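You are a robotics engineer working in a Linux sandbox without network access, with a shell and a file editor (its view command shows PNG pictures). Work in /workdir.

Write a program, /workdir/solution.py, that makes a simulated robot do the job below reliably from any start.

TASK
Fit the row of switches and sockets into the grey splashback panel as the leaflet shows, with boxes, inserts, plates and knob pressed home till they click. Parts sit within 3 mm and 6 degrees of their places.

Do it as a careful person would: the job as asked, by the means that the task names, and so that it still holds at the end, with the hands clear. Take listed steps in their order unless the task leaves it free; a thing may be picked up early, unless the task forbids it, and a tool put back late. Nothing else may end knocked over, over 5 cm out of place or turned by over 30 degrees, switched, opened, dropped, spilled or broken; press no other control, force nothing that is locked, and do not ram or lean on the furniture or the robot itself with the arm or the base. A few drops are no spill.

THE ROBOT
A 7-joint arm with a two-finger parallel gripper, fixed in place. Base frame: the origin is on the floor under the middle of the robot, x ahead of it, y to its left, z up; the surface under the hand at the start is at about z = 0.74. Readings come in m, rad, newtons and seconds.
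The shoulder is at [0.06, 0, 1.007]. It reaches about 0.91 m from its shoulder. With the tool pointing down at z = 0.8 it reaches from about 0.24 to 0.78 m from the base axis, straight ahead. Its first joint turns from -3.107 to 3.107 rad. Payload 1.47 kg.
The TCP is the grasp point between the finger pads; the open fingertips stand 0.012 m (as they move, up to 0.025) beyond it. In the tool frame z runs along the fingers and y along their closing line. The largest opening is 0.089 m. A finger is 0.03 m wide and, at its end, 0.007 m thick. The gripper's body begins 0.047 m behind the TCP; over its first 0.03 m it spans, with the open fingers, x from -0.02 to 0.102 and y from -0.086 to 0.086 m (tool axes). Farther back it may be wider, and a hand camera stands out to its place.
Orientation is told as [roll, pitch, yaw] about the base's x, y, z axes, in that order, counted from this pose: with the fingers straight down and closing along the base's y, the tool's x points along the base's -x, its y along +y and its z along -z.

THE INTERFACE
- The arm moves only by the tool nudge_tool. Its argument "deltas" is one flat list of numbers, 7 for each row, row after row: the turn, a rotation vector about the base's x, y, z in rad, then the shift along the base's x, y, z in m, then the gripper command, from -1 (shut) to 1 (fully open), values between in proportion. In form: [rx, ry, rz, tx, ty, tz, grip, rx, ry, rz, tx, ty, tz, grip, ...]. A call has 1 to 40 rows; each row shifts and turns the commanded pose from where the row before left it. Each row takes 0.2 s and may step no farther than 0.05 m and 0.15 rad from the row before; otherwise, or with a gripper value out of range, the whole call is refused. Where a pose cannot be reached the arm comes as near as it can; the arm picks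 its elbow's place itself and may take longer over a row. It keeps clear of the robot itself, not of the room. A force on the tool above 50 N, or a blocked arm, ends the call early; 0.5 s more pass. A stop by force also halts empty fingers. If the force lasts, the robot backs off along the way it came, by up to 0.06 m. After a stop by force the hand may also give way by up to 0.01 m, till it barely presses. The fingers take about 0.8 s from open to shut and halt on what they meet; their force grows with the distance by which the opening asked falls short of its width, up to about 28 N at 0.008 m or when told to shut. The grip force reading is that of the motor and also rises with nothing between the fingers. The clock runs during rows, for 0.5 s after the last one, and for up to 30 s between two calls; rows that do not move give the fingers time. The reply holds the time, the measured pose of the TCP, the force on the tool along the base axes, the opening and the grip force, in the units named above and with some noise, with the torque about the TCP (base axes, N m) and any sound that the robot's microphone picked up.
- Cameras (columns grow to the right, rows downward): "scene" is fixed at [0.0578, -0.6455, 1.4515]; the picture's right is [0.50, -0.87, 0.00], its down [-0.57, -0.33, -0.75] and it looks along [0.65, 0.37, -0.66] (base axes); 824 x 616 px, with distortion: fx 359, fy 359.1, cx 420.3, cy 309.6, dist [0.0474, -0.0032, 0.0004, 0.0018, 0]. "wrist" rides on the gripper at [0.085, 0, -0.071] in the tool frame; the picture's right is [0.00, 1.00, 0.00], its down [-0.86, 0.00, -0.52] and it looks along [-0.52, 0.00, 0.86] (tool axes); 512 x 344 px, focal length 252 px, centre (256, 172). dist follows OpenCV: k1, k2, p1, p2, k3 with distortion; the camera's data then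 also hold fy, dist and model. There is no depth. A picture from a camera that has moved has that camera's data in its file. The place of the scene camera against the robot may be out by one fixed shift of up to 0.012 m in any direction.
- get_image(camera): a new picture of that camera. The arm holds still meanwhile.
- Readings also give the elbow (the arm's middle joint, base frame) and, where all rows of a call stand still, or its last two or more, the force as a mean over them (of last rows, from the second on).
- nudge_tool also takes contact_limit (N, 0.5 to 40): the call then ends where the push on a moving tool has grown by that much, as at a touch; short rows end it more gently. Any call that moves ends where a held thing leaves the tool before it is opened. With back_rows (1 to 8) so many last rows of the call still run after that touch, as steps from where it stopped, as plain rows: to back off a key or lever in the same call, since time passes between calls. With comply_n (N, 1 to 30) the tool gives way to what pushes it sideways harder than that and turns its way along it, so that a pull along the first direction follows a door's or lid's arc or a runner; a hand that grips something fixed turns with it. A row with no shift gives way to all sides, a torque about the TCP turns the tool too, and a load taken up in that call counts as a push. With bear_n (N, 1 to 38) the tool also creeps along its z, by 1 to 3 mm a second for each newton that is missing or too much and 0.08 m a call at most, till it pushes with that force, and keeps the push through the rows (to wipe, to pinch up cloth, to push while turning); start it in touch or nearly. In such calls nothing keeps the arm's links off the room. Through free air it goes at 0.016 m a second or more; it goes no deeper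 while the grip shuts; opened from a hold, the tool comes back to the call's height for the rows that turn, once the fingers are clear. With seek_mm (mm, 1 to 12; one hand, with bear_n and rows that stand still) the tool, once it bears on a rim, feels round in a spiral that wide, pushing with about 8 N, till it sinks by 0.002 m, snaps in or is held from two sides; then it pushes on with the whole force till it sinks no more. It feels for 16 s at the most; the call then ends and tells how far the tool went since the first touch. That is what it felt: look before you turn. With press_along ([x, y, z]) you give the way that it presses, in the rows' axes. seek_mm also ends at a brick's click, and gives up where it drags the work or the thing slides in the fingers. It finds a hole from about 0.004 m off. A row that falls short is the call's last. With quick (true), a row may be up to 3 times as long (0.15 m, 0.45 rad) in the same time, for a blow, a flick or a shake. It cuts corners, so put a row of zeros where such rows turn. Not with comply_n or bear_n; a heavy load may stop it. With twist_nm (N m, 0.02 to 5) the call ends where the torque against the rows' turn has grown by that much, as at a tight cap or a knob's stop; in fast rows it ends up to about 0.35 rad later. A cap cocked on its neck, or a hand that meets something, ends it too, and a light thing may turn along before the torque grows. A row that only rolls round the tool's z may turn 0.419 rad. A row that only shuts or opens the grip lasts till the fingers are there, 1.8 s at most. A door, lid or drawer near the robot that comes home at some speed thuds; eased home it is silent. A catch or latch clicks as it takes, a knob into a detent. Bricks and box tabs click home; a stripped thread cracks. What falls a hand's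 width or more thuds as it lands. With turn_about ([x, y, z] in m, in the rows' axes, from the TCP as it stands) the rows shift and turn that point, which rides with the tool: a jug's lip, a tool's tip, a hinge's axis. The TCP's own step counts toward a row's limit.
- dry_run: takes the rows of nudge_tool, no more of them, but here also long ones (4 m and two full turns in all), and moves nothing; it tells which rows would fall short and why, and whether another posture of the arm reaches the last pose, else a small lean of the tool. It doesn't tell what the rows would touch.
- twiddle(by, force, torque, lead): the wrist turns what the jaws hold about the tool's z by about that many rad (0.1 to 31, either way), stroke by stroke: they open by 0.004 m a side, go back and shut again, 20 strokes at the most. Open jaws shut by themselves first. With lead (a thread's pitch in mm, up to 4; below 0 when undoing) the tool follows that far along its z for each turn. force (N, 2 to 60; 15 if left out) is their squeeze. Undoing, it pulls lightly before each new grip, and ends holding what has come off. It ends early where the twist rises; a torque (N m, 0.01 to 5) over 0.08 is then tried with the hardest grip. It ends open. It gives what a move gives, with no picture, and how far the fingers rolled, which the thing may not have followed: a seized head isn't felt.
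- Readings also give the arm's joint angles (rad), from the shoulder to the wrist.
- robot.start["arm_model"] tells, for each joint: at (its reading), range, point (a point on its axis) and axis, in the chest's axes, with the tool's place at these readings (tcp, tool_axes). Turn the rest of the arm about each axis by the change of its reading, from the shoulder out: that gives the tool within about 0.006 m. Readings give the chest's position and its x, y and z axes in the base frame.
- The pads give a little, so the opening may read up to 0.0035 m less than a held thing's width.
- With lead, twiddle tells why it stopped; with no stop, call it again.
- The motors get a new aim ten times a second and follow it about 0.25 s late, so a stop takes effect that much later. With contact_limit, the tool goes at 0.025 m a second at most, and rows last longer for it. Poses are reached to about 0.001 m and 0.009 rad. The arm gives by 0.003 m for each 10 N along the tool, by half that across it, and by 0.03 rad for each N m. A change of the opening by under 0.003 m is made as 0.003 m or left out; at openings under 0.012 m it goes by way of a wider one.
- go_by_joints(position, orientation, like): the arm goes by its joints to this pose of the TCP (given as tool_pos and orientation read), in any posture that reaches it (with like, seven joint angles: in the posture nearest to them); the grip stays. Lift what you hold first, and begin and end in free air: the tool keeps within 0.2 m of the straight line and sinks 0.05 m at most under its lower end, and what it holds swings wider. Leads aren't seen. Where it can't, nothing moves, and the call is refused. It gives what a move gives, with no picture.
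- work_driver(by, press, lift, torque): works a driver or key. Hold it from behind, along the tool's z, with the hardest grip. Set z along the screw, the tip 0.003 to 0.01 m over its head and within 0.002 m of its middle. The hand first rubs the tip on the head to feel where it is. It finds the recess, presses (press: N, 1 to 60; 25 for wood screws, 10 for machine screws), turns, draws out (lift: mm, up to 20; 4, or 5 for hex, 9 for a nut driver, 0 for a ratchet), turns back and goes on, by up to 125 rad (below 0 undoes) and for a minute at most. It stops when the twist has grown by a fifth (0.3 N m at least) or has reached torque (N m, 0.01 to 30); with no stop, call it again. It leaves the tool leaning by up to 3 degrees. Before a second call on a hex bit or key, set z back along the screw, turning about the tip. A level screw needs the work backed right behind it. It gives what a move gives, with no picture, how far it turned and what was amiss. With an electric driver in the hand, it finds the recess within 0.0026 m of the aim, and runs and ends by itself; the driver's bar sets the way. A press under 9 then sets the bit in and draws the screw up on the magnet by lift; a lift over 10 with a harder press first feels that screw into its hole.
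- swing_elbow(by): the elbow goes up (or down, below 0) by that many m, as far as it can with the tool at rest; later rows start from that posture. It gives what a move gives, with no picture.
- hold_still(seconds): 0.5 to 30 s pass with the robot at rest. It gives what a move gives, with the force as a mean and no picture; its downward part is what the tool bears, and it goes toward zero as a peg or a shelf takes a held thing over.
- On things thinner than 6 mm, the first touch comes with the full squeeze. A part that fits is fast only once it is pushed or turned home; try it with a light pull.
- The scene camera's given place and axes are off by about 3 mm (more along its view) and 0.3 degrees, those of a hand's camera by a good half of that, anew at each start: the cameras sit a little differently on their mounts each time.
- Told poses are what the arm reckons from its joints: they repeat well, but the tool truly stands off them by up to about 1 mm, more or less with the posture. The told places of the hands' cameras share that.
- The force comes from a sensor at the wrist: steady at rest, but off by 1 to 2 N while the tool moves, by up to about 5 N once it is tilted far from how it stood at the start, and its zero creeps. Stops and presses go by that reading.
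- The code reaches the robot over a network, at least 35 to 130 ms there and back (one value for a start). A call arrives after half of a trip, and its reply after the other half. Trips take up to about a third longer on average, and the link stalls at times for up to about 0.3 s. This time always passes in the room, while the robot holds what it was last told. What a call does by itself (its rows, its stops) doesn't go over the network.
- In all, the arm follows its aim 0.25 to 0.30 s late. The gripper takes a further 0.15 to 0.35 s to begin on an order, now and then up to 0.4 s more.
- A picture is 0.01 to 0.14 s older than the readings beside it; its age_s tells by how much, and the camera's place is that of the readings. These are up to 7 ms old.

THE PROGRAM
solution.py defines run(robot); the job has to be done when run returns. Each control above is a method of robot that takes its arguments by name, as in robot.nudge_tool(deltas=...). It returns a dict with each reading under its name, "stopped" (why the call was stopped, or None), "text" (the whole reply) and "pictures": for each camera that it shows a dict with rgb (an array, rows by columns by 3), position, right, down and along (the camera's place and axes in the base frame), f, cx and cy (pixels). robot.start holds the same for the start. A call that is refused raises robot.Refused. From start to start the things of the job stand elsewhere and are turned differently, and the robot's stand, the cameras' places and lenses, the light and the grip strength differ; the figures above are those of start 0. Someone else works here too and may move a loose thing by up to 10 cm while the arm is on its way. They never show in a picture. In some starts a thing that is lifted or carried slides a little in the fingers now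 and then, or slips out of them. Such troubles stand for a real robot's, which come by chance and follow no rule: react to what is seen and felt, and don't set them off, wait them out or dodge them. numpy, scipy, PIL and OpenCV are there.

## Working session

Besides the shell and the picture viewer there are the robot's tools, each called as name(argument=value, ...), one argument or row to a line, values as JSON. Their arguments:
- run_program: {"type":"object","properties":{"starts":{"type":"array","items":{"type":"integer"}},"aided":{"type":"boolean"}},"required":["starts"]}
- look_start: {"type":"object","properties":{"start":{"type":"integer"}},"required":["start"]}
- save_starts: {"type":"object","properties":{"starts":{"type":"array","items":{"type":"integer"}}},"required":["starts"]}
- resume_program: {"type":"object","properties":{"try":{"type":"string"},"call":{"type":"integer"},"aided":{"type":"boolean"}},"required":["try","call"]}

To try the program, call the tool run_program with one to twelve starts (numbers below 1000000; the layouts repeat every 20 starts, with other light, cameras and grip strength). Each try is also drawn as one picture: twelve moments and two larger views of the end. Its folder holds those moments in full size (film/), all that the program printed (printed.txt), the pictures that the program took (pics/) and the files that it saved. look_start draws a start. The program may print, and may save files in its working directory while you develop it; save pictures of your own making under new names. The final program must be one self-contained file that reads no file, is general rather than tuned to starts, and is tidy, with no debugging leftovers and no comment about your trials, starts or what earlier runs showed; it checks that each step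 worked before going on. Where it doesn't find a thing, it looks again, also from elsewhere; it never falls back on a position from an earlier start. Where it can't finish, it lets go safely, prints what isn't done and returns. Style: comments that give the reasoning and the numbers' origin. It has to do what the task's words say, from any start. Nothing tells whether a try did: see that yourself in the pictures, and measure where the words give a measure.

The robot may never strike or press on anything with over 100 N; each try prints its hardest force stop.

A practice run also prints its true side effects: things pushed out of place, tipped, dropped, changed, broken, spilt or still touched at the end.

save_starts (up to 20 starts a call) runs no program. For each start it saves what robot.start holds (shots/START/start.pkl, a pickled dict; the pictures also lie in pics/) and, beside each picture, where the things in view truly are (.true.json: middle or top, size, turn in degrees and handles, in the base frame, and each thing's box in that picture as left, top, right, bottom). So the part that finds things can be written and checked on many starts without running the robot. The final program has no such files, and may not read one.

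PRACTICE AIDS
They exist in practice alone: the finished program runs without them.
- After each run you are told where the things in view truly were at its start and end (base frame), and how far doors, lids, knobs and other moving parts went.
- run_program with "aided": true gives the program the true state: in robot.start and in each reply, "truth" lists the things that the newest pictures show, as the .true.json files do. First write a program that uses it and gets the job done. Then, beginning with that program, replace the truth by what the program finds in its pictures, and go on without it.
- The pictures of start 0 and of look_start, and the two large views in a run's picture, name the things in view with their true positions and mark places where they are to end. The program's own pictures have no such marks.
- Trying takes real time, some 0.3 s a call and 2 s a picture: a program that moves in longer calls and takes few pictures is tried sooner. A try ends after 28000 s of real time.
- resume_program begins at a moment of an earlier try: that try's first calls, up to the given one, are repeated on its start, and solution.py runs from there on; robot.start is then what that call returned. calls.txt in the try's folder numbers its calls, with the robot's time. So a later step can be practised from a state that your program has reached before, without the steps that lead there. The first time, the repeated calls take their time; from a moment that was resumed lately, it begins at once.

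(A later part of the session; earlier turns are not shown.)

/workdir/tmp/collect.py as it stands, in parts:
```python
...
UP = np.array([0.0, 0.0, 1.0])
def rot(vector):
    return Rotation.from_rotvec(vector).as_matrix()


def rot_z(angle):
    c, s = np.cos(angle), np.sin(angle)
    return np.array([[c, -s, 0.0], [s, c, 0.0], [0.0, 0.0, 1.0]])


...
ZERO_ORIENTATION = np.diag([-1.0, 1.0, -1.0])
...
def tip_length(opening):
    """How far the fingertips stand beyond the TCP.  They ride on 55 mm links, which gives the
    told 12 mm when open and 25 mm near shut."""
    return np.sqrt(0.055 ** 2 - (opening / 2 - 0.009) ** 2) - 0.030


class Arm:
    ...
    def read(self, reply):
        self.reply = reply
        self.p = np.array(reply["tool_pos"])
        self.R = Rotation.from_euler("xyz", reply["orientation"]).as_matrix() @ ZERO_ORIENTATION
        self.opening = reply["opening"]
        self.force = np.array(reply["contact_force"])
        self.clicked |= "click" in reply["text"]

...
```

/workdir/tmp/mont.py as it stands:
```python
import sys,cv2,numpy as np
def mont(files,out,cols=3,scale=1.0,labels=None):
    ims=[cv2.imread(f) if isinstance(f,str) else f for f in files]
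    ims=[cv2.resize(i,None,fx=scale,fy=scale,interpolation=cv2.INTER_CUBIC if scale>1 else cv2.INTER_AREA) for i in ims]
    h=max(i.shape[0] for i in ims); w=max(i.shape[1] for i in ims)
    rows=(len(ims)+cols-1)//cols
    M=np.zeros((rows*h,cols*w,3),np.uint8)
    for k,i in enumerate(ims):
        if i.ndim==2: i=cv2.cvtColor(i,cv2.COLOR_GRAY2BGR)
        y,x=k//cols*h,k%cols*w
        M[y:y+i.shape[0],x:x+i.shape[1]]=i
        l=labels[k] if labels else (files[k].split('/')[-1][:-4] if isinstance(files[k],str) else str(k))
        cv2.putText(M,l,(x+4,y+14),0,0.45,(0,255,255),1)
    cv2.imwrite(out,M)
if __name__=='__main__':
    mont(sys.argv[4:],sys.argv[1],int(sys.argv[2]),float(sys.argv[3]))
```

run_program(
  starts=[111,112,113,114,115,116,117,118,119],
  aided=true,
)

```text
start 111: the program ran to its end; ended at 70 s after 39 calls; force stops 0; side effects: none; picture: runs/010_start111/film.png
truly, at the start (base frame, m): cover frame middle [0.365, -0.028, 0.746], turned -86.0 degrees; flush box middle [0.34, 0.197, 0.758], turned 81.0 degrees; flush box middle [0.525, 0.3, 0.758], turned 37.0 degrees; flush box middle [0.644, 0.186, 0.758], turned -179.0 degrees; flush box middle [0.468, 0.473, 0.758], turned 16.0 degrees; red light switch insert middle [0.664, -0.018, 0.758], turned 92.0 degrees; blue dimmer insert middle [0.354, -0.289, 0.766], turned 56.0 degrees; black socket insert middle [0.696, -0.422, 0.758], turned 83.0 degrees; green aerial insert middle [0.374, -0.442, 0.758], turned 86.0 degrees; rocker plate middle [0.549, -0.236, 0.748], turned -11.0 degrees; dimmer plate middle [0.524, 0.06, 0.746], turned 8.0 degrees; socket plate middle [0.521, -0.34, 0.748], turned -74.0 degrees; aerial plate middle [0.661, 0.311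, 0.748], turned -147.0 degrees; dimmer knob middle [0.595, -0.515, 0.747], turned 31.0 degrees
truly, at the end (base frame, m): cover frame middle [0.365, -0.028, 0.746], turned -86.0 degrees; flush box middle [0.34, 0.197, 0.758], turned 81.0 degrees; flush box middle [0.525, 0.3, 0.758], turned 37.0 degrees; flush box middle [0.644, 0.186, 0.758], turned -179.0 degrees; flush box middle [0.468, 0.473, 0.758], turned 16.0 degrees; red light switch insert middle [0.664, -0.018, 0.758], turned 92.0 degrees; blue dimmer insert middle [0.354, -0.289, 0.766], turned 56.0 degrees; green aerial insert middle [0.374, -0.442, 0.758], turned 86.0 degrees; rocker plate middle [0.549, -0.236, 0.748], turned -11.0 degrees; dimmer plate middle [0.524, 0.06, 0.746], turned 8.0 degrees; socket plate middle [0.521, -0.34, 0.748], turned -74.0 degrees; aerial plate middle [0.661, 0.311, 0.748], turned -147.0 degrees; leaflet middle [0.847, 0.007, 0.873], turned -83.0 degrees

start 112: the program ran to its end; ended at 73 s after 39 calls; force stops 0; side effects: none; picture: runs/010_start112/film.png
truly, at the start (base frame, m): cover frame middle [0.285, 0.247, 0.746], turned -38.0 degrees; flush box middle [0.111, 0.377, 0.758], turned -135.0 degrees; flush box middle [0.216, 0.526, 0.758], turned 107.0 degrees; flush box middle [0.332, 0.578, 0.758], turned 110.0 degrees; flush box middle [0.141, 0.657, 0.758], turned 44.0 degrees; red light switch insert middle [0.455, 0.085, 0.758], turned -170.0 degrees; blue dimmer insert middle [0.649, 0.052, 0.766], turned 18.0 degrees; black socket insert middle [0.633, 0.223, 0.758], turned -79.0 degrees; green aerial insert middle [0.734, 0.172, 0.758], turned 128.0 degrees; rocker plate middle [0.525, 0.181, 0.748], turned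 45.0 degrees; dimmer plate middle [-0.074, 0.615, 0.746], turned -43.0 degrees; socket plate middle [0.524, 0.436, 0.748], turned 173.0 degrees; aerial plate middle [0.037, 0.526, 0.748], turned -156.0 degrees; dimmer knob middle [0.613, -0.049, 0.747], turned 97.0 degrees
truly, at the end (base frame, m): cover frame middle [0.285, 0.247, 0.746], turned -38.0 degrees; flush box middle [0.216, 0.526, 0.758], turned 107.0 degrees; flush box middle [0.332, 0.578, 0.758], turned 110.0 degrees; red light switch insert middle [0.455, 0.085, 0.758], turned -170.0 degrees; blue dimmer insert middle [0.649, 0.052, 0.766], turned 18.0 degrees; black socket insert middle [0.633, 0.223, 0.758], turned -79.0 degrees; green aerial insert middle [0.734, 0.172, 0.758], turned 128.0 degrees; rocker plate middle [0.525, 0.181, 0.748], turned 45.0 degrees; socket plate middle [0.524, 0.436, 0.748], turned 173.0 degrees; dimmer knob middle [0.613, -0.049, 0.747], turned 97.0 degrees

start 113: the program ran to its end; ended at 74 s after 39 calls; force stops 0; side effects: none; picture: runs/010_start113/film.png
truly, at the start (base frame, m): cover frame middle [0.383, -0.13, 0.746], turned -97.0 degrees; flush box middle [0.632, -0.026, 0.758], turned -3.0 degrees; flush box middle [0.364, 0.11, 0.758], turned -17.0 degrees; flush box middle [0.507, 0.099, 0.758], turned -102.0 degrees; flush box middle [0.498, 0.195, 0.758], turned 4.0 degrees; red light switch insert middle [0.474, -0.429, 0.758], turned -3.0 degrees; blue dimmer insert middle [0.622, -0.433, 0.766], turned 14.0 degrees; black socket insert middle [0.364, -0.49, 0.758], turned -94.0 degrees; green aerial insert middle [0.362, -0.668, 0.758], turned -25.0 degrees; rocker plate middle [0.458, -0.621, 0.748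], turned -84.0 degrees; dimmer plate middle [0.627, -0.202, 0.746], turned -6.0 degrees; socket plate middle [0.52, -0.212, 0.748], turned 108.0 degrees; aerial plate middle [0.443, 0.315, 0.748], turned -38.0 degrees; dimmer knob middle [0.671, -0.531, 0.747], turned -117.0 degrees
truly, at the end (base frame, m): cover frame middle [0.383, -0.13, 0.746], turned -97.0 degrees; flush box middle [0.632, -0.026, 0.758], turned -3.0 degrees; flush box middle [0.364, 0.11, 0.758], turned -17.0 degrees; flush box middle [0.507, 0.099, 0.758], turned -102.0 degrees; flush box middle [0.498, 0.195, 0.758], turned 4.0 degrees; red light switch insert middle [0.474, -0.429, 0.758], turned -3.0 degrees; blue dimmer insert middle [0.622, -0.433, 0.766], turned 14.0 degrees; black socket insert middle [0.364, -0.49, 0.758], turned -94.0 degrees; green aerial insert middle [0.362, -0.668, 0.758], turned -25.0 degrees; rocker plate middle [0.458, -0.621, 0.748], turned -84.0 degrees; dimmer plate middle [0.627, -0.202, 0.746], turned -6.0 degrees; socket plate middle [0.52, -0.212, 0.748], turned 108.0 degrees; aerial plate middle [0.443, 0.315, 0.748], turned -38.0 degrees; dimmer knob middle [0.671, -0.531, 0.747], turned -117.0 degrees; leaflet middle [0.815, -0.093, 0.873], turned -93.0 degrees

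start 114: the program ran to its end; ended at 71 s after 41 calls; force stops 0; side effects: none; picture: runs/010_start114/film.png
truly, at the start (base frame, m): cover frame middle [0.277, 0.251, 0.746], turned -54.0 degrees; flush box middle [0.251, 0.587, 0.758], turned -109.0 degrees; flush box middle [-0.019, 0.53, 0.758], turned -14.0 degrees; flush box middle [0.163, 0.451, 0.758], turned 97.0 degrees; flush box middle [0.106, 0.575, 0.758], turned 137.0 degrees; red light switch insert middle [0.771, 0.26, 0.758], turned -91.0 degrees; blue dimmer insert middle [0.648, 0.14, 0.766], turned -39.0 degrees; black socket insert middle [0.711, -0.113, 0.758], turned -1.0 degrees; green aerial insert middle [0.464, 0.099, 0.758], turned 122.0 degrees; rocker plate middle [0.451, 0.464, 0.748], turned -82.0 degrees; dimmer plate middle [0.302, 0.433, 0.746], turned 174.0 degrees; socket plate middle [0.644, 0.296, 0.748], turned -136.0 degrees; aerial plate middle [0.126, 0.703, 0.748], turned -29.0 degrees; dimmer knob middle [0.543, 0.034, 0.747], turned -169.0 degrees
truly, at the end (base frame, m): cover frame middle [0.277, 0.251, 0.746], turned -54.0 degrees; flush box middle [0.251, 0.587, 0.758], turned -109.0 degrees; flush box middle [-0.019, 0.53, 0.758], turned -14.0 degrees; flush box middle [0.163, 0.451, 0.758], turned 97.0 degrees; flush box middle [0.106, 0.575, 0.758], turned 137.0 degrees; red light switch insert middle [0.771, 0.26, 0.758], turned -91.0 degrees; blue dimmer insert middle [0.648, 0.14, 0.766], turned -39.0 degrees; black socket insert middle [0.711, -0.113, 0.758], turned -1.0 degrees; green aerial insert middle [0.464, 0.099, 0.758], turned 122.0 degrees; rocker plate middle [0.451, 0.464, 0.748], turned -82.0 degrees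; dimmer plate middle [0.302, 0.433, 0.746], turned 174.0 degrees; socket plate middle [0.644, 0.296, 0.748], turned -136.0 degrees; aerial plate middle [0.126, 0.703, 0.748], turned -29.0 degrees; dimmer knob middle [0.543, 0.034, 0.747], turned -169.0 degrees

start 115: the program ran to its end; ended at 84 s after 41 calls; force stops 0; side effects: none; picture: runs/010_start115/film.png
truly, at the start (base frame, m): cover frame middle [0.477, -0.07, 0.746], turned -94.0 degrees; flush box middle [0.519, 0.159, 0.758], turned -73.0 degrees; flush box middle [0.465, 0.272, 0.758], turned 108.0 degrees; flush box middle [0.727, 0.085, 0.758], turned 115.0 degrees; flush box middle [0.529, 0.433, 0.758], turned 23.0 degrees; red light switch insert middle [0.47, -0.565, 0.758], turned 29.0 degrees; blue dimmer insert middle [0.464, -0.299, 0.766], turned 90.0 degrees; black socket insert middle [0.586, -0.405, 0.758], turned -63.0 degrees; green aerial insert middle [0.479, -0.45, 0.758], turned -4.0 degrees; rocker plate middle [0.748, -0.036, 0.748], turned -8.0 degrees; dimmer plate middle [0.663, 0.254, 0.746], turned 46.0 degrees; socket plate middle [0.718, -0.273, 0.748], turned 149.0 degrees; aerial plate middle [0.733, 0.381, 0.748], turned 75.0 degrees; dimmer knob middle [0.785, -0.442, 0.747], turned -159.0 degrees
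truly, at the end (base frame, m): cover frame middle [0.477, -0.07, 0.746], turned -94.0 degrees; flush box middle [0.519, 0.159, 0.758], turned -73.0 degrees; flush box middle [0.465, 0.272, 0.758], turned 108.0 degrees; flush box middle [0.727, 0.085, 0.758], turned 115.0 degrees; flush box middle [0.529, 0.433, 0.758], turned 23.0 degrees; red light switch insert middle [0.47, -0.565, 0.758], turned 29.0 degrees; blue dimmer insert middle [0.464, -0.299, 0.766], turned 90.0 degrees; black socket insert middle [0.586, -0.405, 0.758], turned -63.0 degrees; green aerial insert middle [0.479, -0.45, 0.758], turned -4.0 degrees; rocker plate middle [0.748, -0.036, 0.748], turned -8.0 degrees; dimmer plate middle [0.663, 0.254, 0.746], turned 46.0 degrees; socket plate middle [0.718, -0.273, 0.748], turned 149.0 degrees; aerial plate middle [0.733, 0.381, 0.748], turned 75.0 degrees; dimmer knob middle [0.785, -0.442, 0.747], turned -159.0 degrees

start 116: the program ran to its end; ended at 79 s after 41 calls; force stops 0; side effects: none; picture: runs/010_start116/film.png
truly, at the start (base frame, m): cover frame middle [0.454, 0.04, 0.746], turned -90.0 degrees; flush box middle [0.425, 0.292, 0.758], turned 142.0 degrees; flush box middle [0.426, 0.444, 0.758], turned 173.0 degrees; flush box middle [0.7, -0.085, 0.758], turned -21.0 degrees; flush box middle [0.523, 0.43, 0.758], turned 12.0 degrees; red light switch insert middle [0.556, -0.262, 0.758], turned 91.0 degrees; blue dimmer insert middle [0.414, -0.235, 0.766], turned 75.0 degrees; black socket insert middle [0.531, -0.385, 0.758], turned -94.0 degrees; green aerial insert middle [0.429, -0.351, 0.758], turned 14.0 degrees; rocker plate middle [0.642, -0.447, 0.748], turned 28.0 degrees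; dimmer plate middle [0.593, 0.287, 0.746], turned 170.0 degrees; socket plate middle [0.661, -0.327, 0.748], turned -14.0 degrees; aerial plate middle [0.705, 0.28, 0.748], turned 169.0 degrees; dimmer knob middle [0.548, -0.482, 0.747], turned 139.0 degrees
truly, at the end (base frame, m): cover frame middle [0.454, 0.04, 0.746], turned -90.0 degrees; flush box middle [0.425, 0.292, 0.758], turned 142.0 degrees; flush box middle [0.426, 0.444, 0.758], turned 173.0 degrees; flush box middle [0.7, -0.085, 0.758], turned -21.0 degrees; flush box middle [0.523, 0.43, 0.758], turned 12.0 degrees; red light switch insert middle [0.556, -0.262, 0.758], turned 91.0 degrees; blue dimmer insert middle [0.414, -0.235, 0.766], turned 75.0 degrees; black socket insert middle [0.531, -0.385, 0.758], turned -94.0 degrees; green aerial insert middle [0.429, -0.351, 0.758], turned 14.0 degrees; rocker plate middle [0.642, -0.447, 0.748], turned 28.0 degrees; dimmer plate middle [0.593, 0.287, 0.746], turned 170.0 degrees; socket plate middle [0.661, -0.327, 0.748], turned -14.0 degrees; aerial plate middle [0.705, 0.28, 0.748], turned 169.0 degrees; dimmer knob middle [0.548, -0.482, 0.747], turned 139.0 degrees

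start 117: the program ran to its end; ended at 74 s after 39 calls; force stops 0; side effects: none; picture: runs/010_start117/film.png
truly, at the start (base frame, m): cover frame middle [0.385, 0.08, 0.746], turned -99.0 degrees; flush box middle [0.376, 0.313, 0.758], turned 152.0 degrees; flush box middle [0.392, 0.423, 0.758], turned -173.0 degrees; flush box middle [0.553, 0.341, 0.758], turned -69.0 degrees; flush box middle [0.536, 0.481, 0.758], turned -149.0 degrees; red light switch insert middle [0.529, -0.22, 0.758], turned 45.0 degrees; blue dimmer insert middle [0.392, -0.232, 0.766], turned -99.0 degrees; black socket insert middle [0.447, -0.47, 0.758], turned 3.0 degrees; green aerial insert middle [0.388, -0.358, 0.758], turned 98.0 degrees; rocker plate middle [0.648, -0.347, 0.748], turned 31.0 degrees; dimmer plate middle [0.692, 0.358, 0.746], turned -22.0 degrees; socket plate middle [0.653, 0.102, 0.748], turned -48.0 degrees; aerial plate middle [0.399, 0.521, 0.748], turned -148.0 degrees; dimmer knob middle [0.62, -0.161, 0.747], turned -142.0 degrees
truly, at the end (base frame, m): cover frame middle [0.385, 0.08, 0.746], turned -99.0 degrees; flush box middle [0.376, 0.313, 0.758], turned 152.0 degrees; flush box middle [0.392, 0.423, 0.758], turned -173.0 degrees; flush box middle [0.553, 0.341, 0.758], turned -69.0 degrees; flush box middle [0.536, 0.481, 0.758], turned -149.0 degrees; red light switch insert middle [0.529, -0.22, 0.758], turned 45.0 degrees; blue dimmer insert middle [0.392, -0.232, 0.766], turned -99.0 degrees; black socket insert middle [0.447, -0.47, 0.758], turned 3.0 degrees; green aerial insert middle [0.388, -0.358, 0.758], turned 98.0 degrees; rocker plate middle [0.648, -0.347, 0.748], turned 31.0 degrees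; dimmer plate middle [0.692, 0.358, 0.746], turned -22.0 degrees; socket plate middle [0.653, 0.102, 0.748], turned -48.0 degrees; aerial plate middle [0.399, 0.521, 0.748], turned -148.0 degrees; dimmer knob middle [0.62, -0.161, 0.747], turned -142.0 degrees

start 118: the program ran to its end; ended at 80 s after 41 calls; force stops 0; side effects: none; picture: runs/010_start118/film.png
truly, at the start (base frame, m): cover frame middle [0.468, -0.005, 0.746], turned 91.0 degrees; flush box middle [0.611, 0.307, 0.758], turned 40.0 degrees; flush box middle [0.472, 0.479, 0.758], turned -177.0 degrees; flush box middle [0.753, 0.242, 0.758], turned -81.0 degrees; flush box middle [0.441, 0.212, 0.758], turned -179.0 degrees; red light switch insert middle [0.692, -0.438, 0.758], turned 43.0 degrees; blue dimmer insert middle [0.521, -0.419, 0.766], turned 86.0 degrees; black socket insert middle [0.662, -0.554, 0.758], turned 150.0 degrees; green aerial insert middle [0.498, -0.307, 0.758], turned -38.0 degrees; rocker plate middle [0.504, -0.555, 0.748], turned -118.0 degrees; dimmer plate middle [0.609, -0.07, 0.746], turned -10.0 degrees; socket plate middle [0.714, -0.244, 0.748], turned 140.0 degrees; aerial plate middle [0.719, -0.049, 0.748], turned 1.0 degrees; dimmer knob middle [0.467, -0.202, 0.747], turned 101.0 degrees
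truly, at the end (base frame, m): cover frame middle [0.468, -0.005, 0.746], turned 91.0 degrees; flush box middle [0.611, 0.307, 0.758], turned 40.0 degrees; flush box middle [0.472, 0.479, 0.758], turned -177.0 degrees; flush box middle [0.753, 0.242, 0.758], turned -81.0 degrees; flush box middle [0.441, 0.212, 0.758], turned -179.0 degrees; red light switch insert middle [0.692, -0.438, 0.758], turned 43.0 degrees; blue dimmer insert middle [0.521, -0.419, 0.766], turned 86.0 degrees; black socket insert middle [0.662, -0.554, 0.758], turned 150.0 degrees; green aerial insert middle [0.498, -0.307, 0.758], turned -38.0 degrees; rocker plate middle [0.504, -0.555, 0.748], turned -118.0 degrees; dimmer plate middle [0.609, -0.07, 0.746], turned -10.0 degrees; socket plate middle [0.714, -0.244, 0.748], turned 140.0 degrees; aerial plate middle [0.719, -0.049, 0.748], turned 1.0 degrees; dimmer knob middle [0.467, -0.202, 0.747], turned 101.0 degrees; leaflet middle [0.889, -0.075, 0.873], turned -92.0 degrees

start 119: the program ran to its end; ended at 88 s after 41 calls; force stops 0; side effects: none; picture: runs/010_start119/film.png
truly, at the start (base frame, m): cover frame middle [0.2, 0.319, 0.746], turned -42.0 degrees; flush box middle [0.022, 0.526, 0.758], turned -52.0 degrees; flush box middle [-0.112, 0.552, 0.758], turned 177.0 degrees; flush box middle [0.319, 0.613, 0.758], turned -54.0 degrees; flush box middle [0.022, 0.673, 0.758], turned -123.0 degrees; red light switch insert middle [0.641, 0.284, 0.758], turned -5.0 degrees; blue dimmer insert middle [0.446, 0.493, 0.766], turned 49.0 degrees; black socket insert middle [0.602, -0.035, 0.758], turned -54.0 degrees; green aerial insert middle [0.387, 0.193, 0.758], turned 166.0 degrees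; rocker plate middle [0.675, 0.115, 0.748], turned 31.0 degrees; dimmer plate middle [0.122, 0.62, 0.746], turned 169.0 degrees; socket plate middle [0.518, 0.057, 0.748], turned -141.0 degrees; aerial plate middle [0.238, 0.734, 0.748], turned 32.0 degrees; dimmer knob middle [0.538, 0.431, 0.747], turned -47.0 degrees
truly, at the end (base frame, m): cover frame middle [0.2, 0.319, 0.746], turned -42.0 degrees; flush box middle [0.022, 0.526, 0.758], turned -52.0 degrees; flush box middle [-0.112, 0.552, 0.758], turned 177.0 degrees; flush box middle [0.319, 0.613, 0.758], turned -54.0 degrees; flush box middle [0.022, 0.673, 0.758], turned -123.0 degrees; blue dimmer insert middle [0.446, 0.493, 0.766], turned 49.0 degrees; black socket insert middle [0.602, -0.035, 0.758], turned -54.0 degrees; green aerial insert middle [0.387, 0.193, 0.758], turned 166.0 degrees; rocker plate middle [0.675, 0.115, 0.748], turned 31.0 degrees; dimmer plate middle [0.122, 0.62, 0.746], turned 169.0 degrees; socket plate middle [0.518, 0.057, 0.748], turned -141.0 degrees; aerial plate middle [0.238, 0.734, 0.748], turned 32.0 degrees; leaflet middle [0.503, 0.685, 0.873], turned -45.0 degrees
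```

```bash
cd /workdir; cat > tmp/data.py <<'E'
import glob,pickle,numpy as np
def starts(): return list(range(100,120))
def load(s,tag=''):
    d=[x for x in glob.glob(f'/workdir/runs/*_start{s}') if int(x.split('/')[-1][:3]) in (8,9,10)][0]
    return [pickle.load(open(f,'rb')) for f in sorted(glob.glob(f'{d}/d_*{tag}*.pkl'))]
def truth(s):
    T=[]
    for r in load(s,'survey')+load(s,'leaf'):
        for t in r['truth']:
            if not any(u['name']==t['name'] and np.linalg.norm(np.subtract(u['centre'],t['centre']))<.02 for u in T): T.append(t)
    return T
E
python3 - <<'E'
import sys,cv2,numpy as np
sys.path.insert(0,'/workdir/tmp')
from data import *; from mont import mont
ims=[];L=[]
for s in starts():
    d=load(s,'leaf')
    if not d: print(s,'none'); continue
    ims.append(d[0]['pic']['rgb'][90:290,236:436,::-1].copy()); L.append(str(s))
mont(ims,'/workdir/tmp/a.png',5,1.6,L)
E
```

```text
(no output)
```

View /workdir/tmp/a.png

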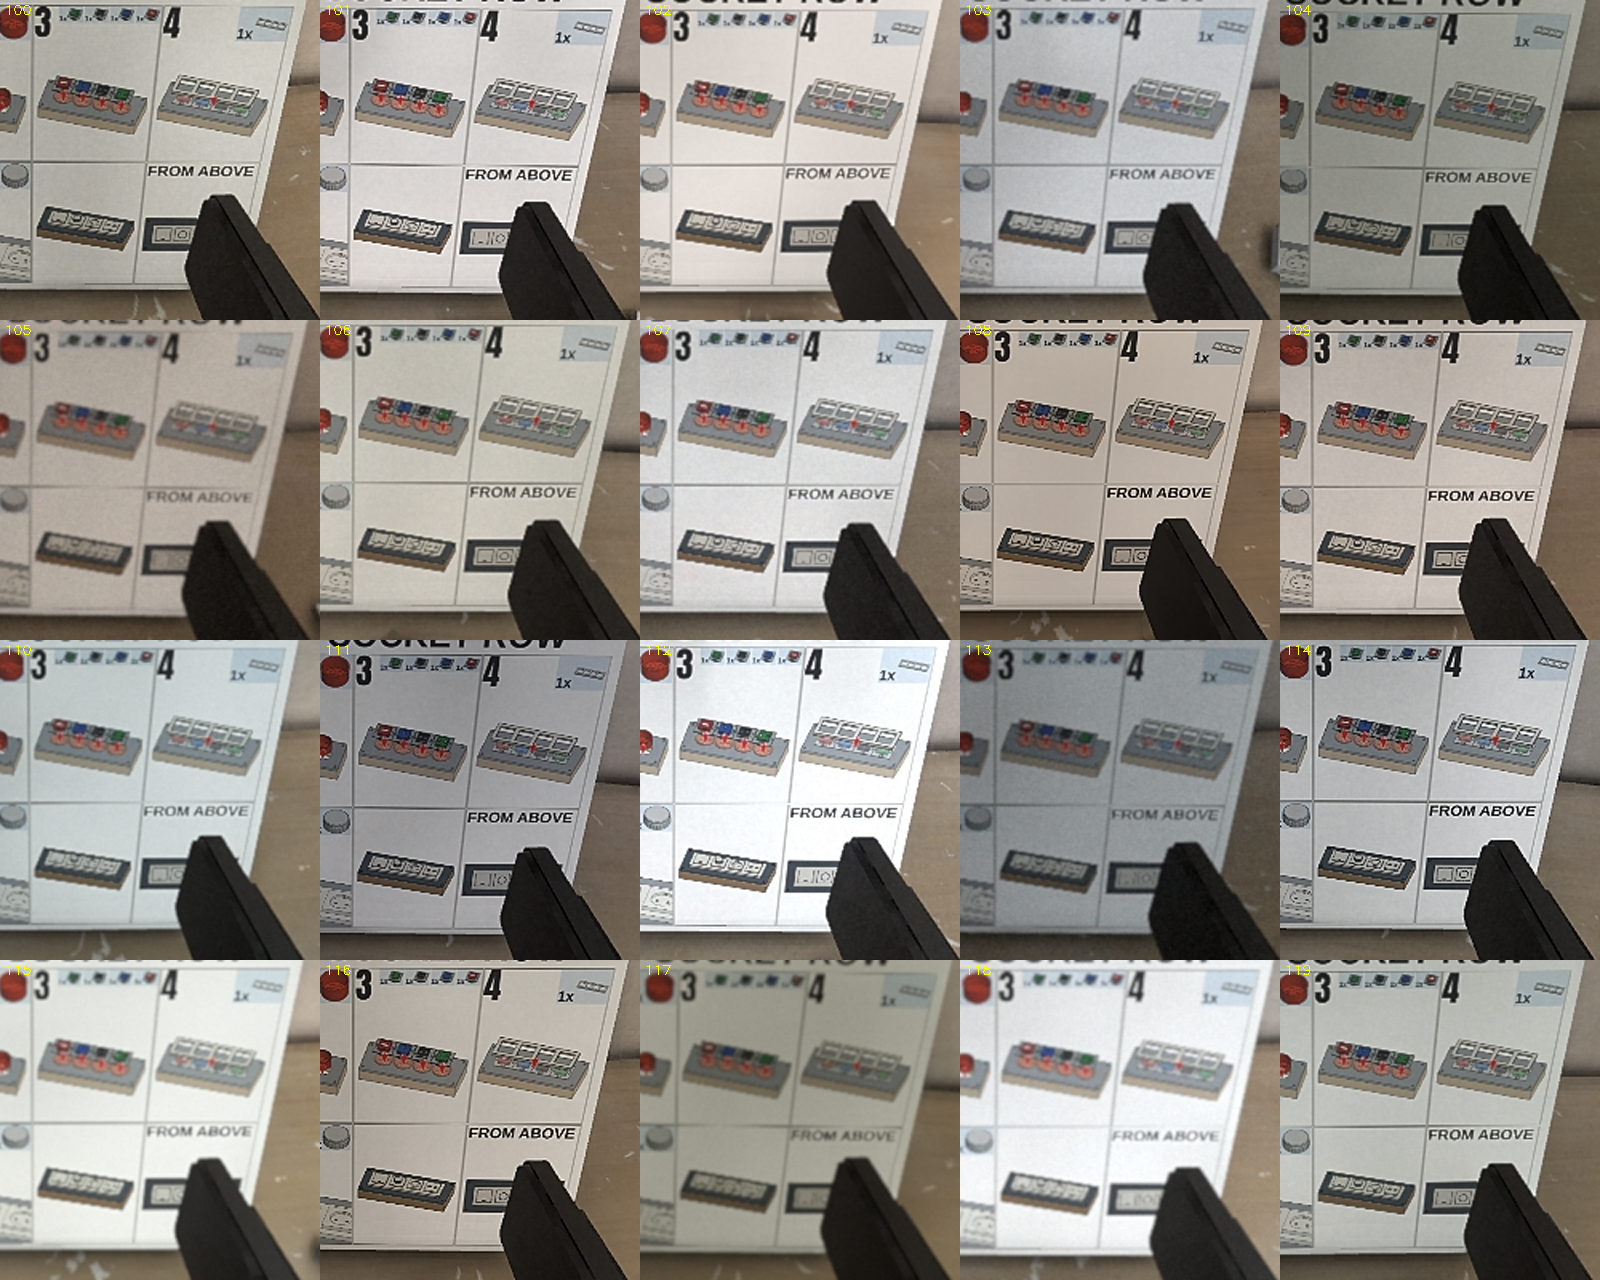

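```bash
cd /workdir; python3 - <<'E'
import sys,cv2,numpy as np
sys.path.insert(0,'/workdir/tmp')
from data import *
def proj(p,P):
    Q=(np.array(P)-p['position'])@np.array([p['right'],p['down'],p['along']]).T
    return np.stack([p['cx']+p['f']*Q[...,0]/Q[...,2],p['cy']+p['f']*Q[...,1]/Q[...,2]],-1)
np.set_printoptions(precision=2,suppress=True,linewidth=200)
acc={}
for s in starts():
    T=truth(s); out={}
    for r in load(s,'survey'):
        p=r['pic']; im=cv2.GaussianBlur(p['rgb'].astype(np.float32),(0,0),1)
        top=im[20:210,60:450].reshape(-1,3)
        l=np.log(top+4); c=np.stack([l[:,0]-l[:,1],l[:,1]-l[:,2]],1)
        m=(c.sum(1)>0.15)&(c.sum(1)<0.8)&(top[:,1]>30)
        tab=np.median(top[m],0); out.setdefault('table',[]).append(tab)
        for t in T:
            n=t['name'].split()[0]+t['name'].split()[-1][0]
            if n in('leafletl','coverf'): continue
            y=np.radians(t['yaw'])+np.pi/4
            d={'flushb':0.0,'dimmerk':0}.get(n,0.029 if n[-1]=='p' else 0.021)
            for nn,dd,z in [(n,d,t['foot_top_z'][1] if n!='bluei' else .775)]+([('metal',0.041,0.766)] if n[-1]=='i' else []):
                uv=proj(p,[t['centre'][0]+dd*np.cos(y),t['centre'][1]+dd*np.sin(y),z])
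                if 10<uv[0]<500 and 10<uv[1]<205: out.setdefault(nn,[]).append(im[int(uv[1]),int(uv[0])]/tab)
    tab=np.median(out['table'],0)
    print(s,tab.round(),tab/tab[1],'rocker',np.median(out.get('rockerp',[[0,0,0]]),0),'metal',np.median(out['metal'],0))
    for k,v in out.items(): acc.setdefault(k,[]).extend(v)
for k,v in acc.items():
    v=np.array(v); print(k,len(v),'G',np.percentile(v[:,1],[3,50,97]),'R/G',np.percentile(v[:,0]/v[:,1],[3,50,97]),'B/G',np.percentile(v[:,2]/v[:,1],[3,50,97]))
E
```

```text
100 [107.  94.  75.] [1.14 1.   0.8 ] rocker [1.5  1.69 2.02] metal [1.08 1.19 1.4 ]
101 [98. 85. 72.] [1.16 1.   0.85] rocker [1.94 2.2  2.56] metal [1.01 1.14 1.34]
102 [114.  98.  80.] [1.17 1.   0.82] rocker [1.59 1.79 2.11] metal [1.09 1.26 1.54]
103 [108.  96.  83.] [1.12 1.   0.86] rocker [1.44 1.6  1.86] metal [1.33 1.56 1.93]
104 [90. 80. 65.] [1.12 1.   0.81] rocker [1.63 1.85 2.21] metal [1.09 1.26 1.56]
105 [96. 80. 64.] [1.19 1.   0.79] rocker [1.56 1.74 2.02] metal [0.94 1.07 1.31]
106 [107.  92.  74.] [1.15 1.   0.8 ] rocker [1.47 1.62 1.88] metal [1.1  1.27 1.54]
107 [113. 100.  86.] [1.13 1.   0.86] rocker [1.72 1.94 2.26] metal [0.9  1.02 1.22]
108 [92. 77. 62.] [1.19 1.   0.8 ] rocker [0. 0. 0.] metal [1.14 1.31 1.58]
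109 [93. 78. 63.] [1.19 1.   0.81] rocker [1.71 1.91 2.28] metal [1.03 1.2  1.48]
110 [98. 89. 74.] [1.1  1.   0.83] rocker [1.57 1.74 2.01] metal [1.16 1.32 1.58]
111 [84. 74. 65.] [1.13 1.   0.87] rocker [1.48 1.65 1.91] metal [0.98 1.11 1.35]
112 [116. 105.  91.] [1.11 1.   0.86] rocker [1.33 1.49 1.77] metal [1.22 1.45 1.8 ]
113 [77. 70. 59.] [1.11 1.   0.85] rocker [1.81 2.05 2.43] metal [1.24 1.44 1.75]
114 [96. 87. 75.] [1.1  1.   0.86] rocker [1.71 1.9  2.24] metal [1.14 1.34 1.66]
115 [116. 105.  88.] [1.11 1.   0.84] rocker [1.65 1.83 2.12] metal [1.23 1.44 1.75]
116 [96. 82. 65.] [1.17 1.   0.79] rocker [1.57 1.76 2.08] metal [1.08 1.25 1.52]
117 [80. 71. 55.] [1.13 1.   0.78] rocker [1.45 1.61 1.92] metal [1.11 1.32 1.68]
118 [113. 102.  88.] [1.11 1.   0.86] rocker [1.65 1.84 2.14] metal [0.97 1.11 1.32]
119 [91. 83. 70.] [1.1  1.   0.84] rocker [1.58 1.79 2.12] metal [1.12 1.26 1.46]
table 100 G [ 65.55  92.97 134.19] R/G [1.08 1.13 1.2 ] B/G [0.77 0.83 0.87]
bluei 28 G [0.55 0.74 0.96] R/G [0.45 0.56 0.63] B/G [1.97 2.11 2.27]
metal 131 G [0.73 1.28 1.95] R/G [0.84 0.87 0.92] B/G [1.13 1.22 1.27]
blacki 40 G [0.32 0.51 0.82] R/G [0.85 0.88 0.91] B/G [1.18 1.23 1.29]
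greeni 25 G [0.88 1.03 1.25] R/G [0.41 0.44 0.53] B/G [0.71 0.76 0.87]
rockerp 49 G [1.41 1.78 2.23] R/G [0.88 0.89 0.92] B/G [1.14 1.17 1.2 ]
dimmerk 38 G [1.31 1.61 2.15] R/G [0.86 0.88 0.9 ] B/G [1.19 1.21 1.25]
flushb 120 G [0.08 0.26 0.38] R/G [2.62 3.12 5.83] B/G [0.25 0.51 0.77]
dimmerp 51 G [0.87 1.72 1.92] R/G [0.85 0.9  0.91] B/G [1.14 1.16 1.25]
aerialp 45 G [1.52 1.7  1.89] R/G [0.88 0.89 0.91] B/G [1.14 1.17 1.18]
redi 36 G [0.29 0.49 0.73] R/G [1.86 2.76 3.45] B/G [1.12 1.2  1.26]
socketp 43 G [1.33 1.72 2.32] R/G [0.88 0.9  0.92] B/G [1.14 1.17 1.2 ]
```

```bash
cd /workdir; cat > src/20_parts.py <<'E'
# ---------------------------------------------------------------------------------------------
# The parts.  Sizes are those of the kit (standard 71 mm pitch, 68 mm holes, 55 mm plates).
# A part's origin is the middle of its underside; fitted, its x runs along the row to the right.
# ---------------------------------------------------------------------------------------------
TABLE = 0.74
PANEL_HEIGHT = 0.057        # a 12 mm board on 45 mm battens
SLOTS = 0.071 * np.array([-1.5, -0.5, 0.5, 1.5])

# Mixes of R, G, B that are higher on a thing than round it.
WHITE, DARK = (0.0, 0.3, 0.7), (-0.3, -0.4, -0.3)
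RED, GREEN, BLUE = (1.0, -1.0, 0.0), (-1.0, 1.0, 0.0), (-1.0, 0.0, 1.0)
METAL = (-0.7, 0.0, 1.0)


class Outline:
    """The upright wall of a solid (or of a hole in it), as points with outward normals."""

    def __init__(self, half, foot, top, mix, hole=False, x=0.0, spacing=0.004):
        self.half, self.foot, self.top, self.mix, self.hole = half, foot, top, mix, hole
        if np.isscalar(half):
            angles = np.linspace(0, 2 * np.pi, max(int(2 * np.pi * half / spacing), 32), False)
            normals = np.c_[np.cos(angles), np.sin(angles)]
            points = half * normals
        else:
            points, normals = [], []
            for n in np.array([[1, 0], [0, 1], [-1, 0], [0, -1]]):
                t = n[::-1]
                length = abs(t @ half) - 0.003          # corners are blurred: keep off them
                for s in np.linspace(-length, length, int(2 * length / spacing) + 1):
                    points.append(n * half + s * t)
                    normals.append(n)
        self.points = np.c_[np.array(points) + [x, 0], np.zeros(len(points))]
        self.normals = np.c_[np.array(normals) * (-1 if hole else 1), np.zeros(len(points))]


class Kind:
    """What is known of a kind of part.  `half` is its radius or its half sides, `colour` the
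    class of its top, `repeats` the turn after which its outline is the same."""

    def __init__(self, name, half, height, colour, outlines):
        self.name, self.half, self.height = name, half, height
        self.colour, self.outlines = colour, outlines
        self.round = np.isscalar(half)
        self.repeats = np.pi / 2 if self.round or half[0] == half[1] else np.pi


def insert_kind(colour, mix):
    return Kind(colour + " insert", (0.035, 0.035), 0.035, colour,
                [Outline((0.021, 0.021), 0.026, 0.035, mix),
                 Outline((0.035, 0.035), 0.024, 0.026, METAL)])


PANEL = Kind("panel", (0.18, 0.07), PANEL_HEIGHT, "slate",
             [Outline((0.18, 0.07), 0.045, PANEL_HEIGHT, BLUE, spacing=0.008)]
             + [Outline(0.034, 0.045, PANEL_HEIGHT, BLUE, hole=True, x=x, spacing=0.006)
                for x in SLOTS])
BOX = Kind("box", 0.035, 0.0365, "orange", [Outline(0.035, 0.035, 0.0365, RED)])
INSERTS = {"red": insert_kind("red", RED), "blue": insert_kind("blue", BLUE),
           "black": insert_kind("black", DARK), "green": insert_kind("green", GREEN)}
FRAME = Kind("cover frame", (0.1475, 0.041), 0.012, "white",
             [Outline((0.1475, 0.041), 0.0, 0.012, WHITE, spacing=0.008)]
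             + [Outline((0.028, 0.028), 0.0, 0.012, WHITE, hole=True, x=x, spacing=0.008)
                for x in SLOTS])
PLATE = Kind("plate", (0.0275, 0.0275), 0.015, "white", [Outline((0.0275, 0.0275), 0, 0.015, WHITE)])
KNOB = Kind("knob", 0.016, 0.015, "white", [Outline(0.016, 0.0, 0.014, WHITE)])


class Thing:
    """A part of some kind at some pose."""

    def __init__(self, kind, p, R):
        self.kind, self.p, self.R = kind, np.array(p, float), R
        self.match = 0.0        # the share of its outline that the last picture bore out

    @property
    def yaw(self):
        return np.arctan2(self.R[1, 0], self.R[0, 0])

    def world(self, points):
        return self.p + np.asarray(points) @ self.R.T

    def local(self, points):
        return (np.asarray(points) - self.p) @ self.R

    def distance(self, points):
        """From points to the prism round this thing; below zero inside it."""
        q = self.local(points)
        if self.kind.round:
            flat = np.hypot(q[..., 0], q[..., 1]) - self.kind.half
        else:
            over = np.abs(q[..., :2]) - self.kind.half
            flat = np.linalg.norm(np.maximum(over, 0), axis=-1) + np.minimum(over.max(-1), 0)
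        above = q[..., 2] - self.kind.height
        return np.where(above > 0, np.hypot(np.maximum(flat, 0), above), flat)


E
cat > src/30_vision.py <<'E'
# ---------------------------------------------------------------------------------------------
# Seeing.  Colour only proposes places; a part counts as found where its outline fits the edges.
# ---------------------------------------------------------------------------------------------
BENCH_TINT = np.array([1.13, 1.0, 0.84])    # the bench's colour where the white parts are neutral


def sample(image, uv):
    flat = np.asarray(uv, np.float32).reshape(-1, 2)
    pad = np.zeros((-len(flat) % 512, 2), np.float32)       # remap wants a modest 2-D map
    out = cv2.remap(image, np.vstack([flat, pad]).reshape(-1, 512, 2), None, cv2.INTER_LINEAR,
                    borderMode=cv2.BORDER_CONSTANT)
    return out.reshape(-1, *image.shape[2:])[:len(flat)].reshape(np.shape(uv)[:-1] + image.shape[2:])


def bench_colour(rgb):
    """The median of the brownish pixels."""
    pixels = cv2.GaussianBlur(rgb.astype(np.float32), (0, 0), 1.5)[::3, ::3].reshape(-1, 3) + 1
    warmth = pixels[:, 0] / pixels[:, 2]
    brown = (warmth > 1.17) & (warmth < 1.8) & (pixels[:, 1] > 30) & (pixels[:, 1] > pixels[:, 2])
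    return np.median(pixels[brown] if brown.sum() > 200 else pixels, axis=0)


class View:
    """A picture of the hand camera, with the camera's pose and the fingers masked out."""

    def __init__(self, picture, tool, opening, gains=1.0, mount=np.zeros(6)):
        self.picture = picture
        self.f, self.centre = picture["f"], np.array([picture["cx"], picture["cy"]])
        self.set_mount(mount)
        rgb = picture["rgb"].astype(np.float32) * np.float32(gains)
        self.rgb = cv2.GaussianBlur(rgb / np.float32(bench_colour(rgb)[1]), (0, 0), 0.7)
        self.level = cv2.GaussianBlur(self.rgb.mean(2), (0, 0), 3) + 0.15
        self.mixes = {}
        clear = np.zeros(rgb.shape[:2], np.uint8)
        clear[3:-3, 3:-3] = 1
        half, tip = opening / 2, tip_length(opening)
        pad = [(half, tip), (half + 0.007, tip), (half, tip - 0.04), (half + 0.015, tip - 0.04)]
        link = [(half - 0.002, tip - 0.038), (half + 0.015, tip - 0.038), (half + 0.04, -0.055),
                (max(half - 0.02, 0), -0.055)]
        for side in (-1, 1):
            for profile in (pad, link):
                corners = np.array([(x, side * y, z) for y, z in profile for x in (-0.015, 0.015)])
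                uv = self.project(tool[0] + corners @ tool[1].T)
                cv2.fillConvexPoly(clear, cv2.convexHull(np.round(uv).astype(np.int32)), 0)
        self.clear = cv2.erode(clear, np.ones((7, 7), np.uint8)).astype(np.float32)

    def set_mount(self, mount):
        """Corrects the told pose by a shift and a turn in the camera's own axes."""
        axes = np.array([self.picture[k] for k in ("right", "down", "along")]).T
        self.at = self.picture["position"] + axes @ mount[:3]
        self.axes = axes @ rot(mount[3:])

    def project(self, points):
        q = (points - self.at) @ self.axes
        return self.centre + self.f * q[..., :2] / np.maximum(q[..., 2:], 1e-3)

    def slopes(self, points):
        """Pixels moved per metre of each point's shift: an array (..., 2, 3)."""
        q = (points - self.at) @ self.axes
        depth = np.maximum(q[..., 2], 1e-3)[..., None, None]
        return self.f / depth * (self.axes.T[:2] - q[..., :2, None] / depth * self.axes.T[2])

    def sees(self, points, screens=()):
        seen = sample(self.clear, self.project(points)) > 0.9
        for screen in screens:
            rise = (screen.p[2] + screen.kind.height - points[..., 2]) / (self.at[2] - points[..., 2])
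            for share in (0.33, 0.66, 0.98):
                on_ray = points + (share * rise)[..., None] * (self.at - points)
                seen &= (rise < 0) | (screen.distance(on_ray) > 0.001)
        return seen

    def mix(self, weights):
        """A colour mix and its gradient, the latter relative to the brightness thereabouts."""
        if weights not in self.mixes:
            image = self.rgb @ np.float32(weights)
            soft = cv2.GaussianBlur(image, (0, 0), 0.9)
            gradient = np.dstack([cv2.Sobel(soft, -1, 1, 0), cv2.Sobel(soft, -1, 0, 1)])
            self.mixes[weights] = image, gradient / (8 * self.level[..., None])
        return self.mixes[weights]

    def colour_class(self, name):
        """1 where a pixel has that colour.  The bounds lie about midway between the classes."""
        r, g, b = np.moveaxis(cv2.GaussianBlur(self.rgb, (0, 0), 1.0) + 0.03, 2, 0)
        neutral = (b > 0.87 * r) & (b < 1.2 * r)
        found = {"orange": (r > 1.9 * g) & (b < 0.72 * g + 0.03),
                 "red": (r > 1.6 * g) & (b > 0.75 * g),
                 "blue": (b > 1.8 * r) & (b > 1.3 * g),
                 "green": (g > 1.35 * r) & (g > 1.15 * b),
                 "black": neutral & (g < 0.85),
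                 "white": neutral & (g > 0.9),
                 "slate": (b > 1.12 * r) & (b < 1.7 * r)}[name]
        return found * self.clear

    def rim(self, thing, outline):
        """The outline as seen from here: a wall that faces the camera ends the thing's colour
        at its foot, any other at its top.  Gives the points, which of them to trust, and the
        outward normals in the picture."""
        normals = outline.normals @ thing.R.T
        points = thing.world(outline.points + outline.top * UP)
        sight = self.at - points
        facing = np.sum(normals * sight, 1)
        points = points - np.outer(facing > 0, (outline.top - outline.foot) * thing.R[:, 2])
        trusted = np.ones(len(points), bool)
        if outline.hole and np.isscalar(outline.half):      # there the near rim hides the foot
            trusted = (facing < 0) | (facing > 0.5 * np.linalg.norm(sight[:, :2], axis=1))
        slopes = self.slopes(points)
        along = np.einsum("nij,nj->ni", slopes, np.cross(thing.R[:, 2], normals))
        across = along[:, ::-1] * [1, -1] / np.linalg.norm(along, axis=1)[:, None]
        across *= np.sign(np.einsum("ni,nij,nj->n", across, slopes, normals))[:, None]
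        return points, trusted, across

    def edges(self, thing, reach, screens=()):
        """For each visible outline point: the point, the pixels it moves outward per metre, the
        way to the nearest strong edge (within about `reach` pixels) and that edge's strength."""
        found = []
        steps = np.arange(-reach - 1.5, reach + 1.6, 0.5)
        for outline in thing.kind.outlines:
            points, trusted, across = self.rim(thing, outline)
            keep = trusted & self.sees(points, screens)
            if not keep.any():
                continue
            points, across = points[keep], across[keep]
            uv = self.project(points)
            grid = uv[:, None] + steps[None, :, None] * across[:, None]
            side = across[:, None, ::-1] * [1, -1]
            profile = sum(sample(self.mix(outline.mix)[0], grid + s * side) for s in (-1, 0, 1)) / 3
            drop = (profile[:, :-2] - profile[:, 2:]) / sample(self.level, uv)[:, None]
            inner = drop[:, 1:-1]
            peaks = (inner >= drop[:, :-2]) & (inner >= drop[:, 2:])
            k = np.argmax(inner * peaks * np.exp(-0.5 * (steps[2:-2] / reach) ** 2), axis=1)
            rows = np.arange(len(k))
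            before, best, after = (drop[rows, k + i] for i in range(3))
            shift = np.clip(0.5 * (before - after) / np.minimum(before - 2 * best + after, -1e-6), -1, 1)
            found.append((points, np.einsum("ni,nij->nj", across, self.slopes(points)),
                          steps[2:-2][k] + 0.5 * shift, best * peaks[rows, k]))
        if not found:
            return np.zeros((0, 3)), np.zeros((0, 3)), np.zeros(0), np.zeros(0)
        return [np.concatenate(column) for column in zip(*found)]

    def fit(self, thing, freedom=None, screens=(), reaches=(4, 3, 2, 1.5, 1.5)):
        """Moves the thing onto the edges.  `freedom` is how far it may plausibly be off along
        and about its own axes; by default it lies flat at its height."""
        if freedom is None:
            freedom = (0.01, 0.01, 0, 0, 0, 0 if thing.kind.round else 0.2)
        freedom, moved = np.array(freedom), np.zeros(6)
        for reach in reaches:
            points, slopes, gaps, strengths = self.edges(thing, reach, screens)
            A = np.c_[slopes @ thing.R, np.cross(points - thing.p, slopes) @ thing.R] * freedom
            step = np.zeros(6)
            for _ in range(4):
                weights = edge_weights(gaps - A @ step, strengths, reach)
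                step = np.linalg.solve(A.T * weights @ A + np.eye(6), A.T * weights @ gaps - moved)
            moved += step
            thing.p = thing.p + thing.R @ (freedom * step)[:3]
            thing.R = thing.R @ rot((freedom * step)[3:])
        total = sum(len(outline.points) for outline in thing.kind.outlines)
        good = (np.abs(gaps - A @ step) < 0.8) & (strengths > 0.025)
        thing.visible = len(gaps) / total
        thing.match = good.sum() / max(len(gaps), 0.6 * total)
        return thing

    def place_near(self, kind, p, yaws, span, screens=()):
        """The best pose of a flat-lying part within `span` of p, by the gradient on its outline."""
        cell = max(1.3 * np.linalg.norm(p - self.at) / self.f, span / 14)
        ticks = np.arange(-span, span + cell / 2, cell)
        shifts = np.stack(np.meshgrid(ticks, ticks, [0.0]), -1).reshape(-1, 3)
        best, best_score = None, -np.inf
        for yaw in yaws:
            thing, score = Thing(kind, p, rot_z(yaw)), 0.0
            for outline in kind.outlines:
                points, trusted, across = self.rim(thing, outline)
                uv = self.project(points + shifts[:, None])
                gradient = sample(self.mix(outline.mix)[1], uv)
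                drop = -np.sum(gradient * across, -1)
                vote = drop * np.abs(drop) / (np.sum(gradient ** 2, -1) + 0.03 ** 2)
                score = score + (vote * sample(self.clear, uv)) @ (trusted & self.sees(points, screens))
            if score.max() > best_score:
                best, best_score = Thing(kind, p + shifts[score.argmax()], thing.R), score.max()
        return best

    def proposals(self, kind, centre, span, z):
        """Places round `centre` where a patch of the kind's colour and size lies, best first."""
        cell = 0.002
        ticks = np.arange(-span, span, cell)
        ground = np.stack(np.meshgrid(centre[0] + ticks, centre[1] + ticks, [z]), -1)[:, :, 0]
        uv = self.project(ground + kind.height * UP)
        patch, seen = sample(self.colour_class(kind.colour), uv), sample(self.clear, uv)
        outline = kind.outlines[0]
        size = np.min(outline.half) / cell
        y, x = np.mgrid[-int(2 * size):int(2 * size) + 1, -int(2 * size):int(2 * size) + 1]
        disc = np.float32(np.hypot(x, y) <= size)
        ring = np.float32((np.hypot(x, y) > 1.45 * size) & (np.hypot(x, y) < 2 * size))
        score = (cv2.filter2D(patch, -1, disc) / np.maximum(cv2.filter2D(seen, -1, disc), 0.7 * disc.sum())
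                 - 0.7 * cv2.filter2D(patch, -1, ring / ring.sum()))
        score = cv2.GaussianBlur(score, (0, 0), 2)
        peaks = (score > 0.3) & (score >= cv2.dilate(score, np.ones((15, 15), np.uint8)))
        return ground[peaks][np.argsort(-score[peaks])][:25]

    def find(self, kind, centre, span, z, screens=()):
        """All the parts of a kind that lie flat at height z round `centre`, best first."""
        yaws = [0.0] if kind.round else np.arange(0, kind.repeats, 0.1)
        things = []
        for p in self.proposals(kind, centre, span, z):
            thing = self.fit(self.place_near(kind, p, yaws, 0.014, screens), screens=screens)
            if thing.match > 0.3 and all(np.linalg.norm(thing.p - t.p) > 0.01 for t in things):
                things.append(thing)
        return sorted(things, key=lambda t: -t.match)


def edge_weights(gaps, strengths, reach):
    """One over the variance (0.4 pixels each) for clear edges, less for faint and stray ones."""
    return np.clip(strengths / 0.05, 0, 1) ** 2 / 0.4 ** 2 / (1 + (gaps / (0.35 * reach)) ** 2) ** 2


E
cat > tmp/t_util.py <<'E'
import sys,glob
sys.path.insert(0,'/workdir/tmp')
import data
from mont import mont
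for f in sorted(glob.glob('/workdir/src/[0-8]*.py')): exec(compile(open(f).read(),f,'exec'))
np.set_printoptions(precision=2,suppress=True,linewidth=200)
def toolof(rep): return np.array(rep['tool_pos']),Rotation.from_euler('xyz',rep['orientation']).as_matrix()@ZERO_ORIENTATION
def gains_of(s):
    c=np.median([bench_colour(r['pic']['rgb']) for r in data.load(s,'survey')],0)
    return BENCH_TINT/(c/c[1])
def views(s,tag,mount=np.zeros(6)):
    g=gains_of(s); out=[]
    for r in data.load(s,tag):
        v=View(r['pic'],toolof(r['reply']),r['reply']['opening'],g,mount); v.rec=r; out.append(v)
    return out
def draw(v,things,scale=2,screens=()):
    im=np.clip(v.picture['rgb'][:,:,::-1]*(0.6+0.4*v.clear[...,None]),0,255).astype(np.uint8)
    im=cv2.resize(im,None,fx=scale,fy=scale,interpolation=cv2.INTER_CUBIC)
    for t in things:
        P,g,r,s=v.edges(t,1.5,screens)
        for p,rr,ss in zip(v.project(P),r,s):
            c=(0,255,0) if abs(rr)<.8 and ss>.025 else (255,0,255)
            cv2.circle(im,tuple(np.round((p+0.5)*scale-0.5).astype(int)),1,c,-1)
        cv2.putText(im,'%s %.2f'%(t.kind.name[:5],t.match),tuple((v.project(t.p)*scale).astype(int)),0,0.45,(0,255,255),1)
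    return im
def kind_of(n):
    if 'box' in n: return BOX
    if 'insert' in n: return INSERTS[n.split()[0]]
    if 'plate' in n: return PLATE
    if 'knob' in n: return KNOB
    if 'frame' in n: return FRAME
E
cat > tmp/t1.py <<'E'
exec(open('/workdir/tmp/t_util.py').read())
import time
ims=[]
for s,k in ((100,0),(117,1),(113,3),(105,1)):
    v=views(s,'survey')[k]; t0=time.time()
    c=v.at+0*UP; T=[]
    for kind in (BOX,PLATE,KNOB,*INSERTS.values()): T+=v.find(kind,c,0.45,TABLE)
    print(time.time()-t0)
    ims.append(draw(v,T,1.6))
mont(ims,'/workdir/tmp/a.png',2,1)
E
python3 tmp/t1.py
```

```text
1.0877313613891602
1.2060444355010986
0.8471815586090088
1.2262051105499268
```

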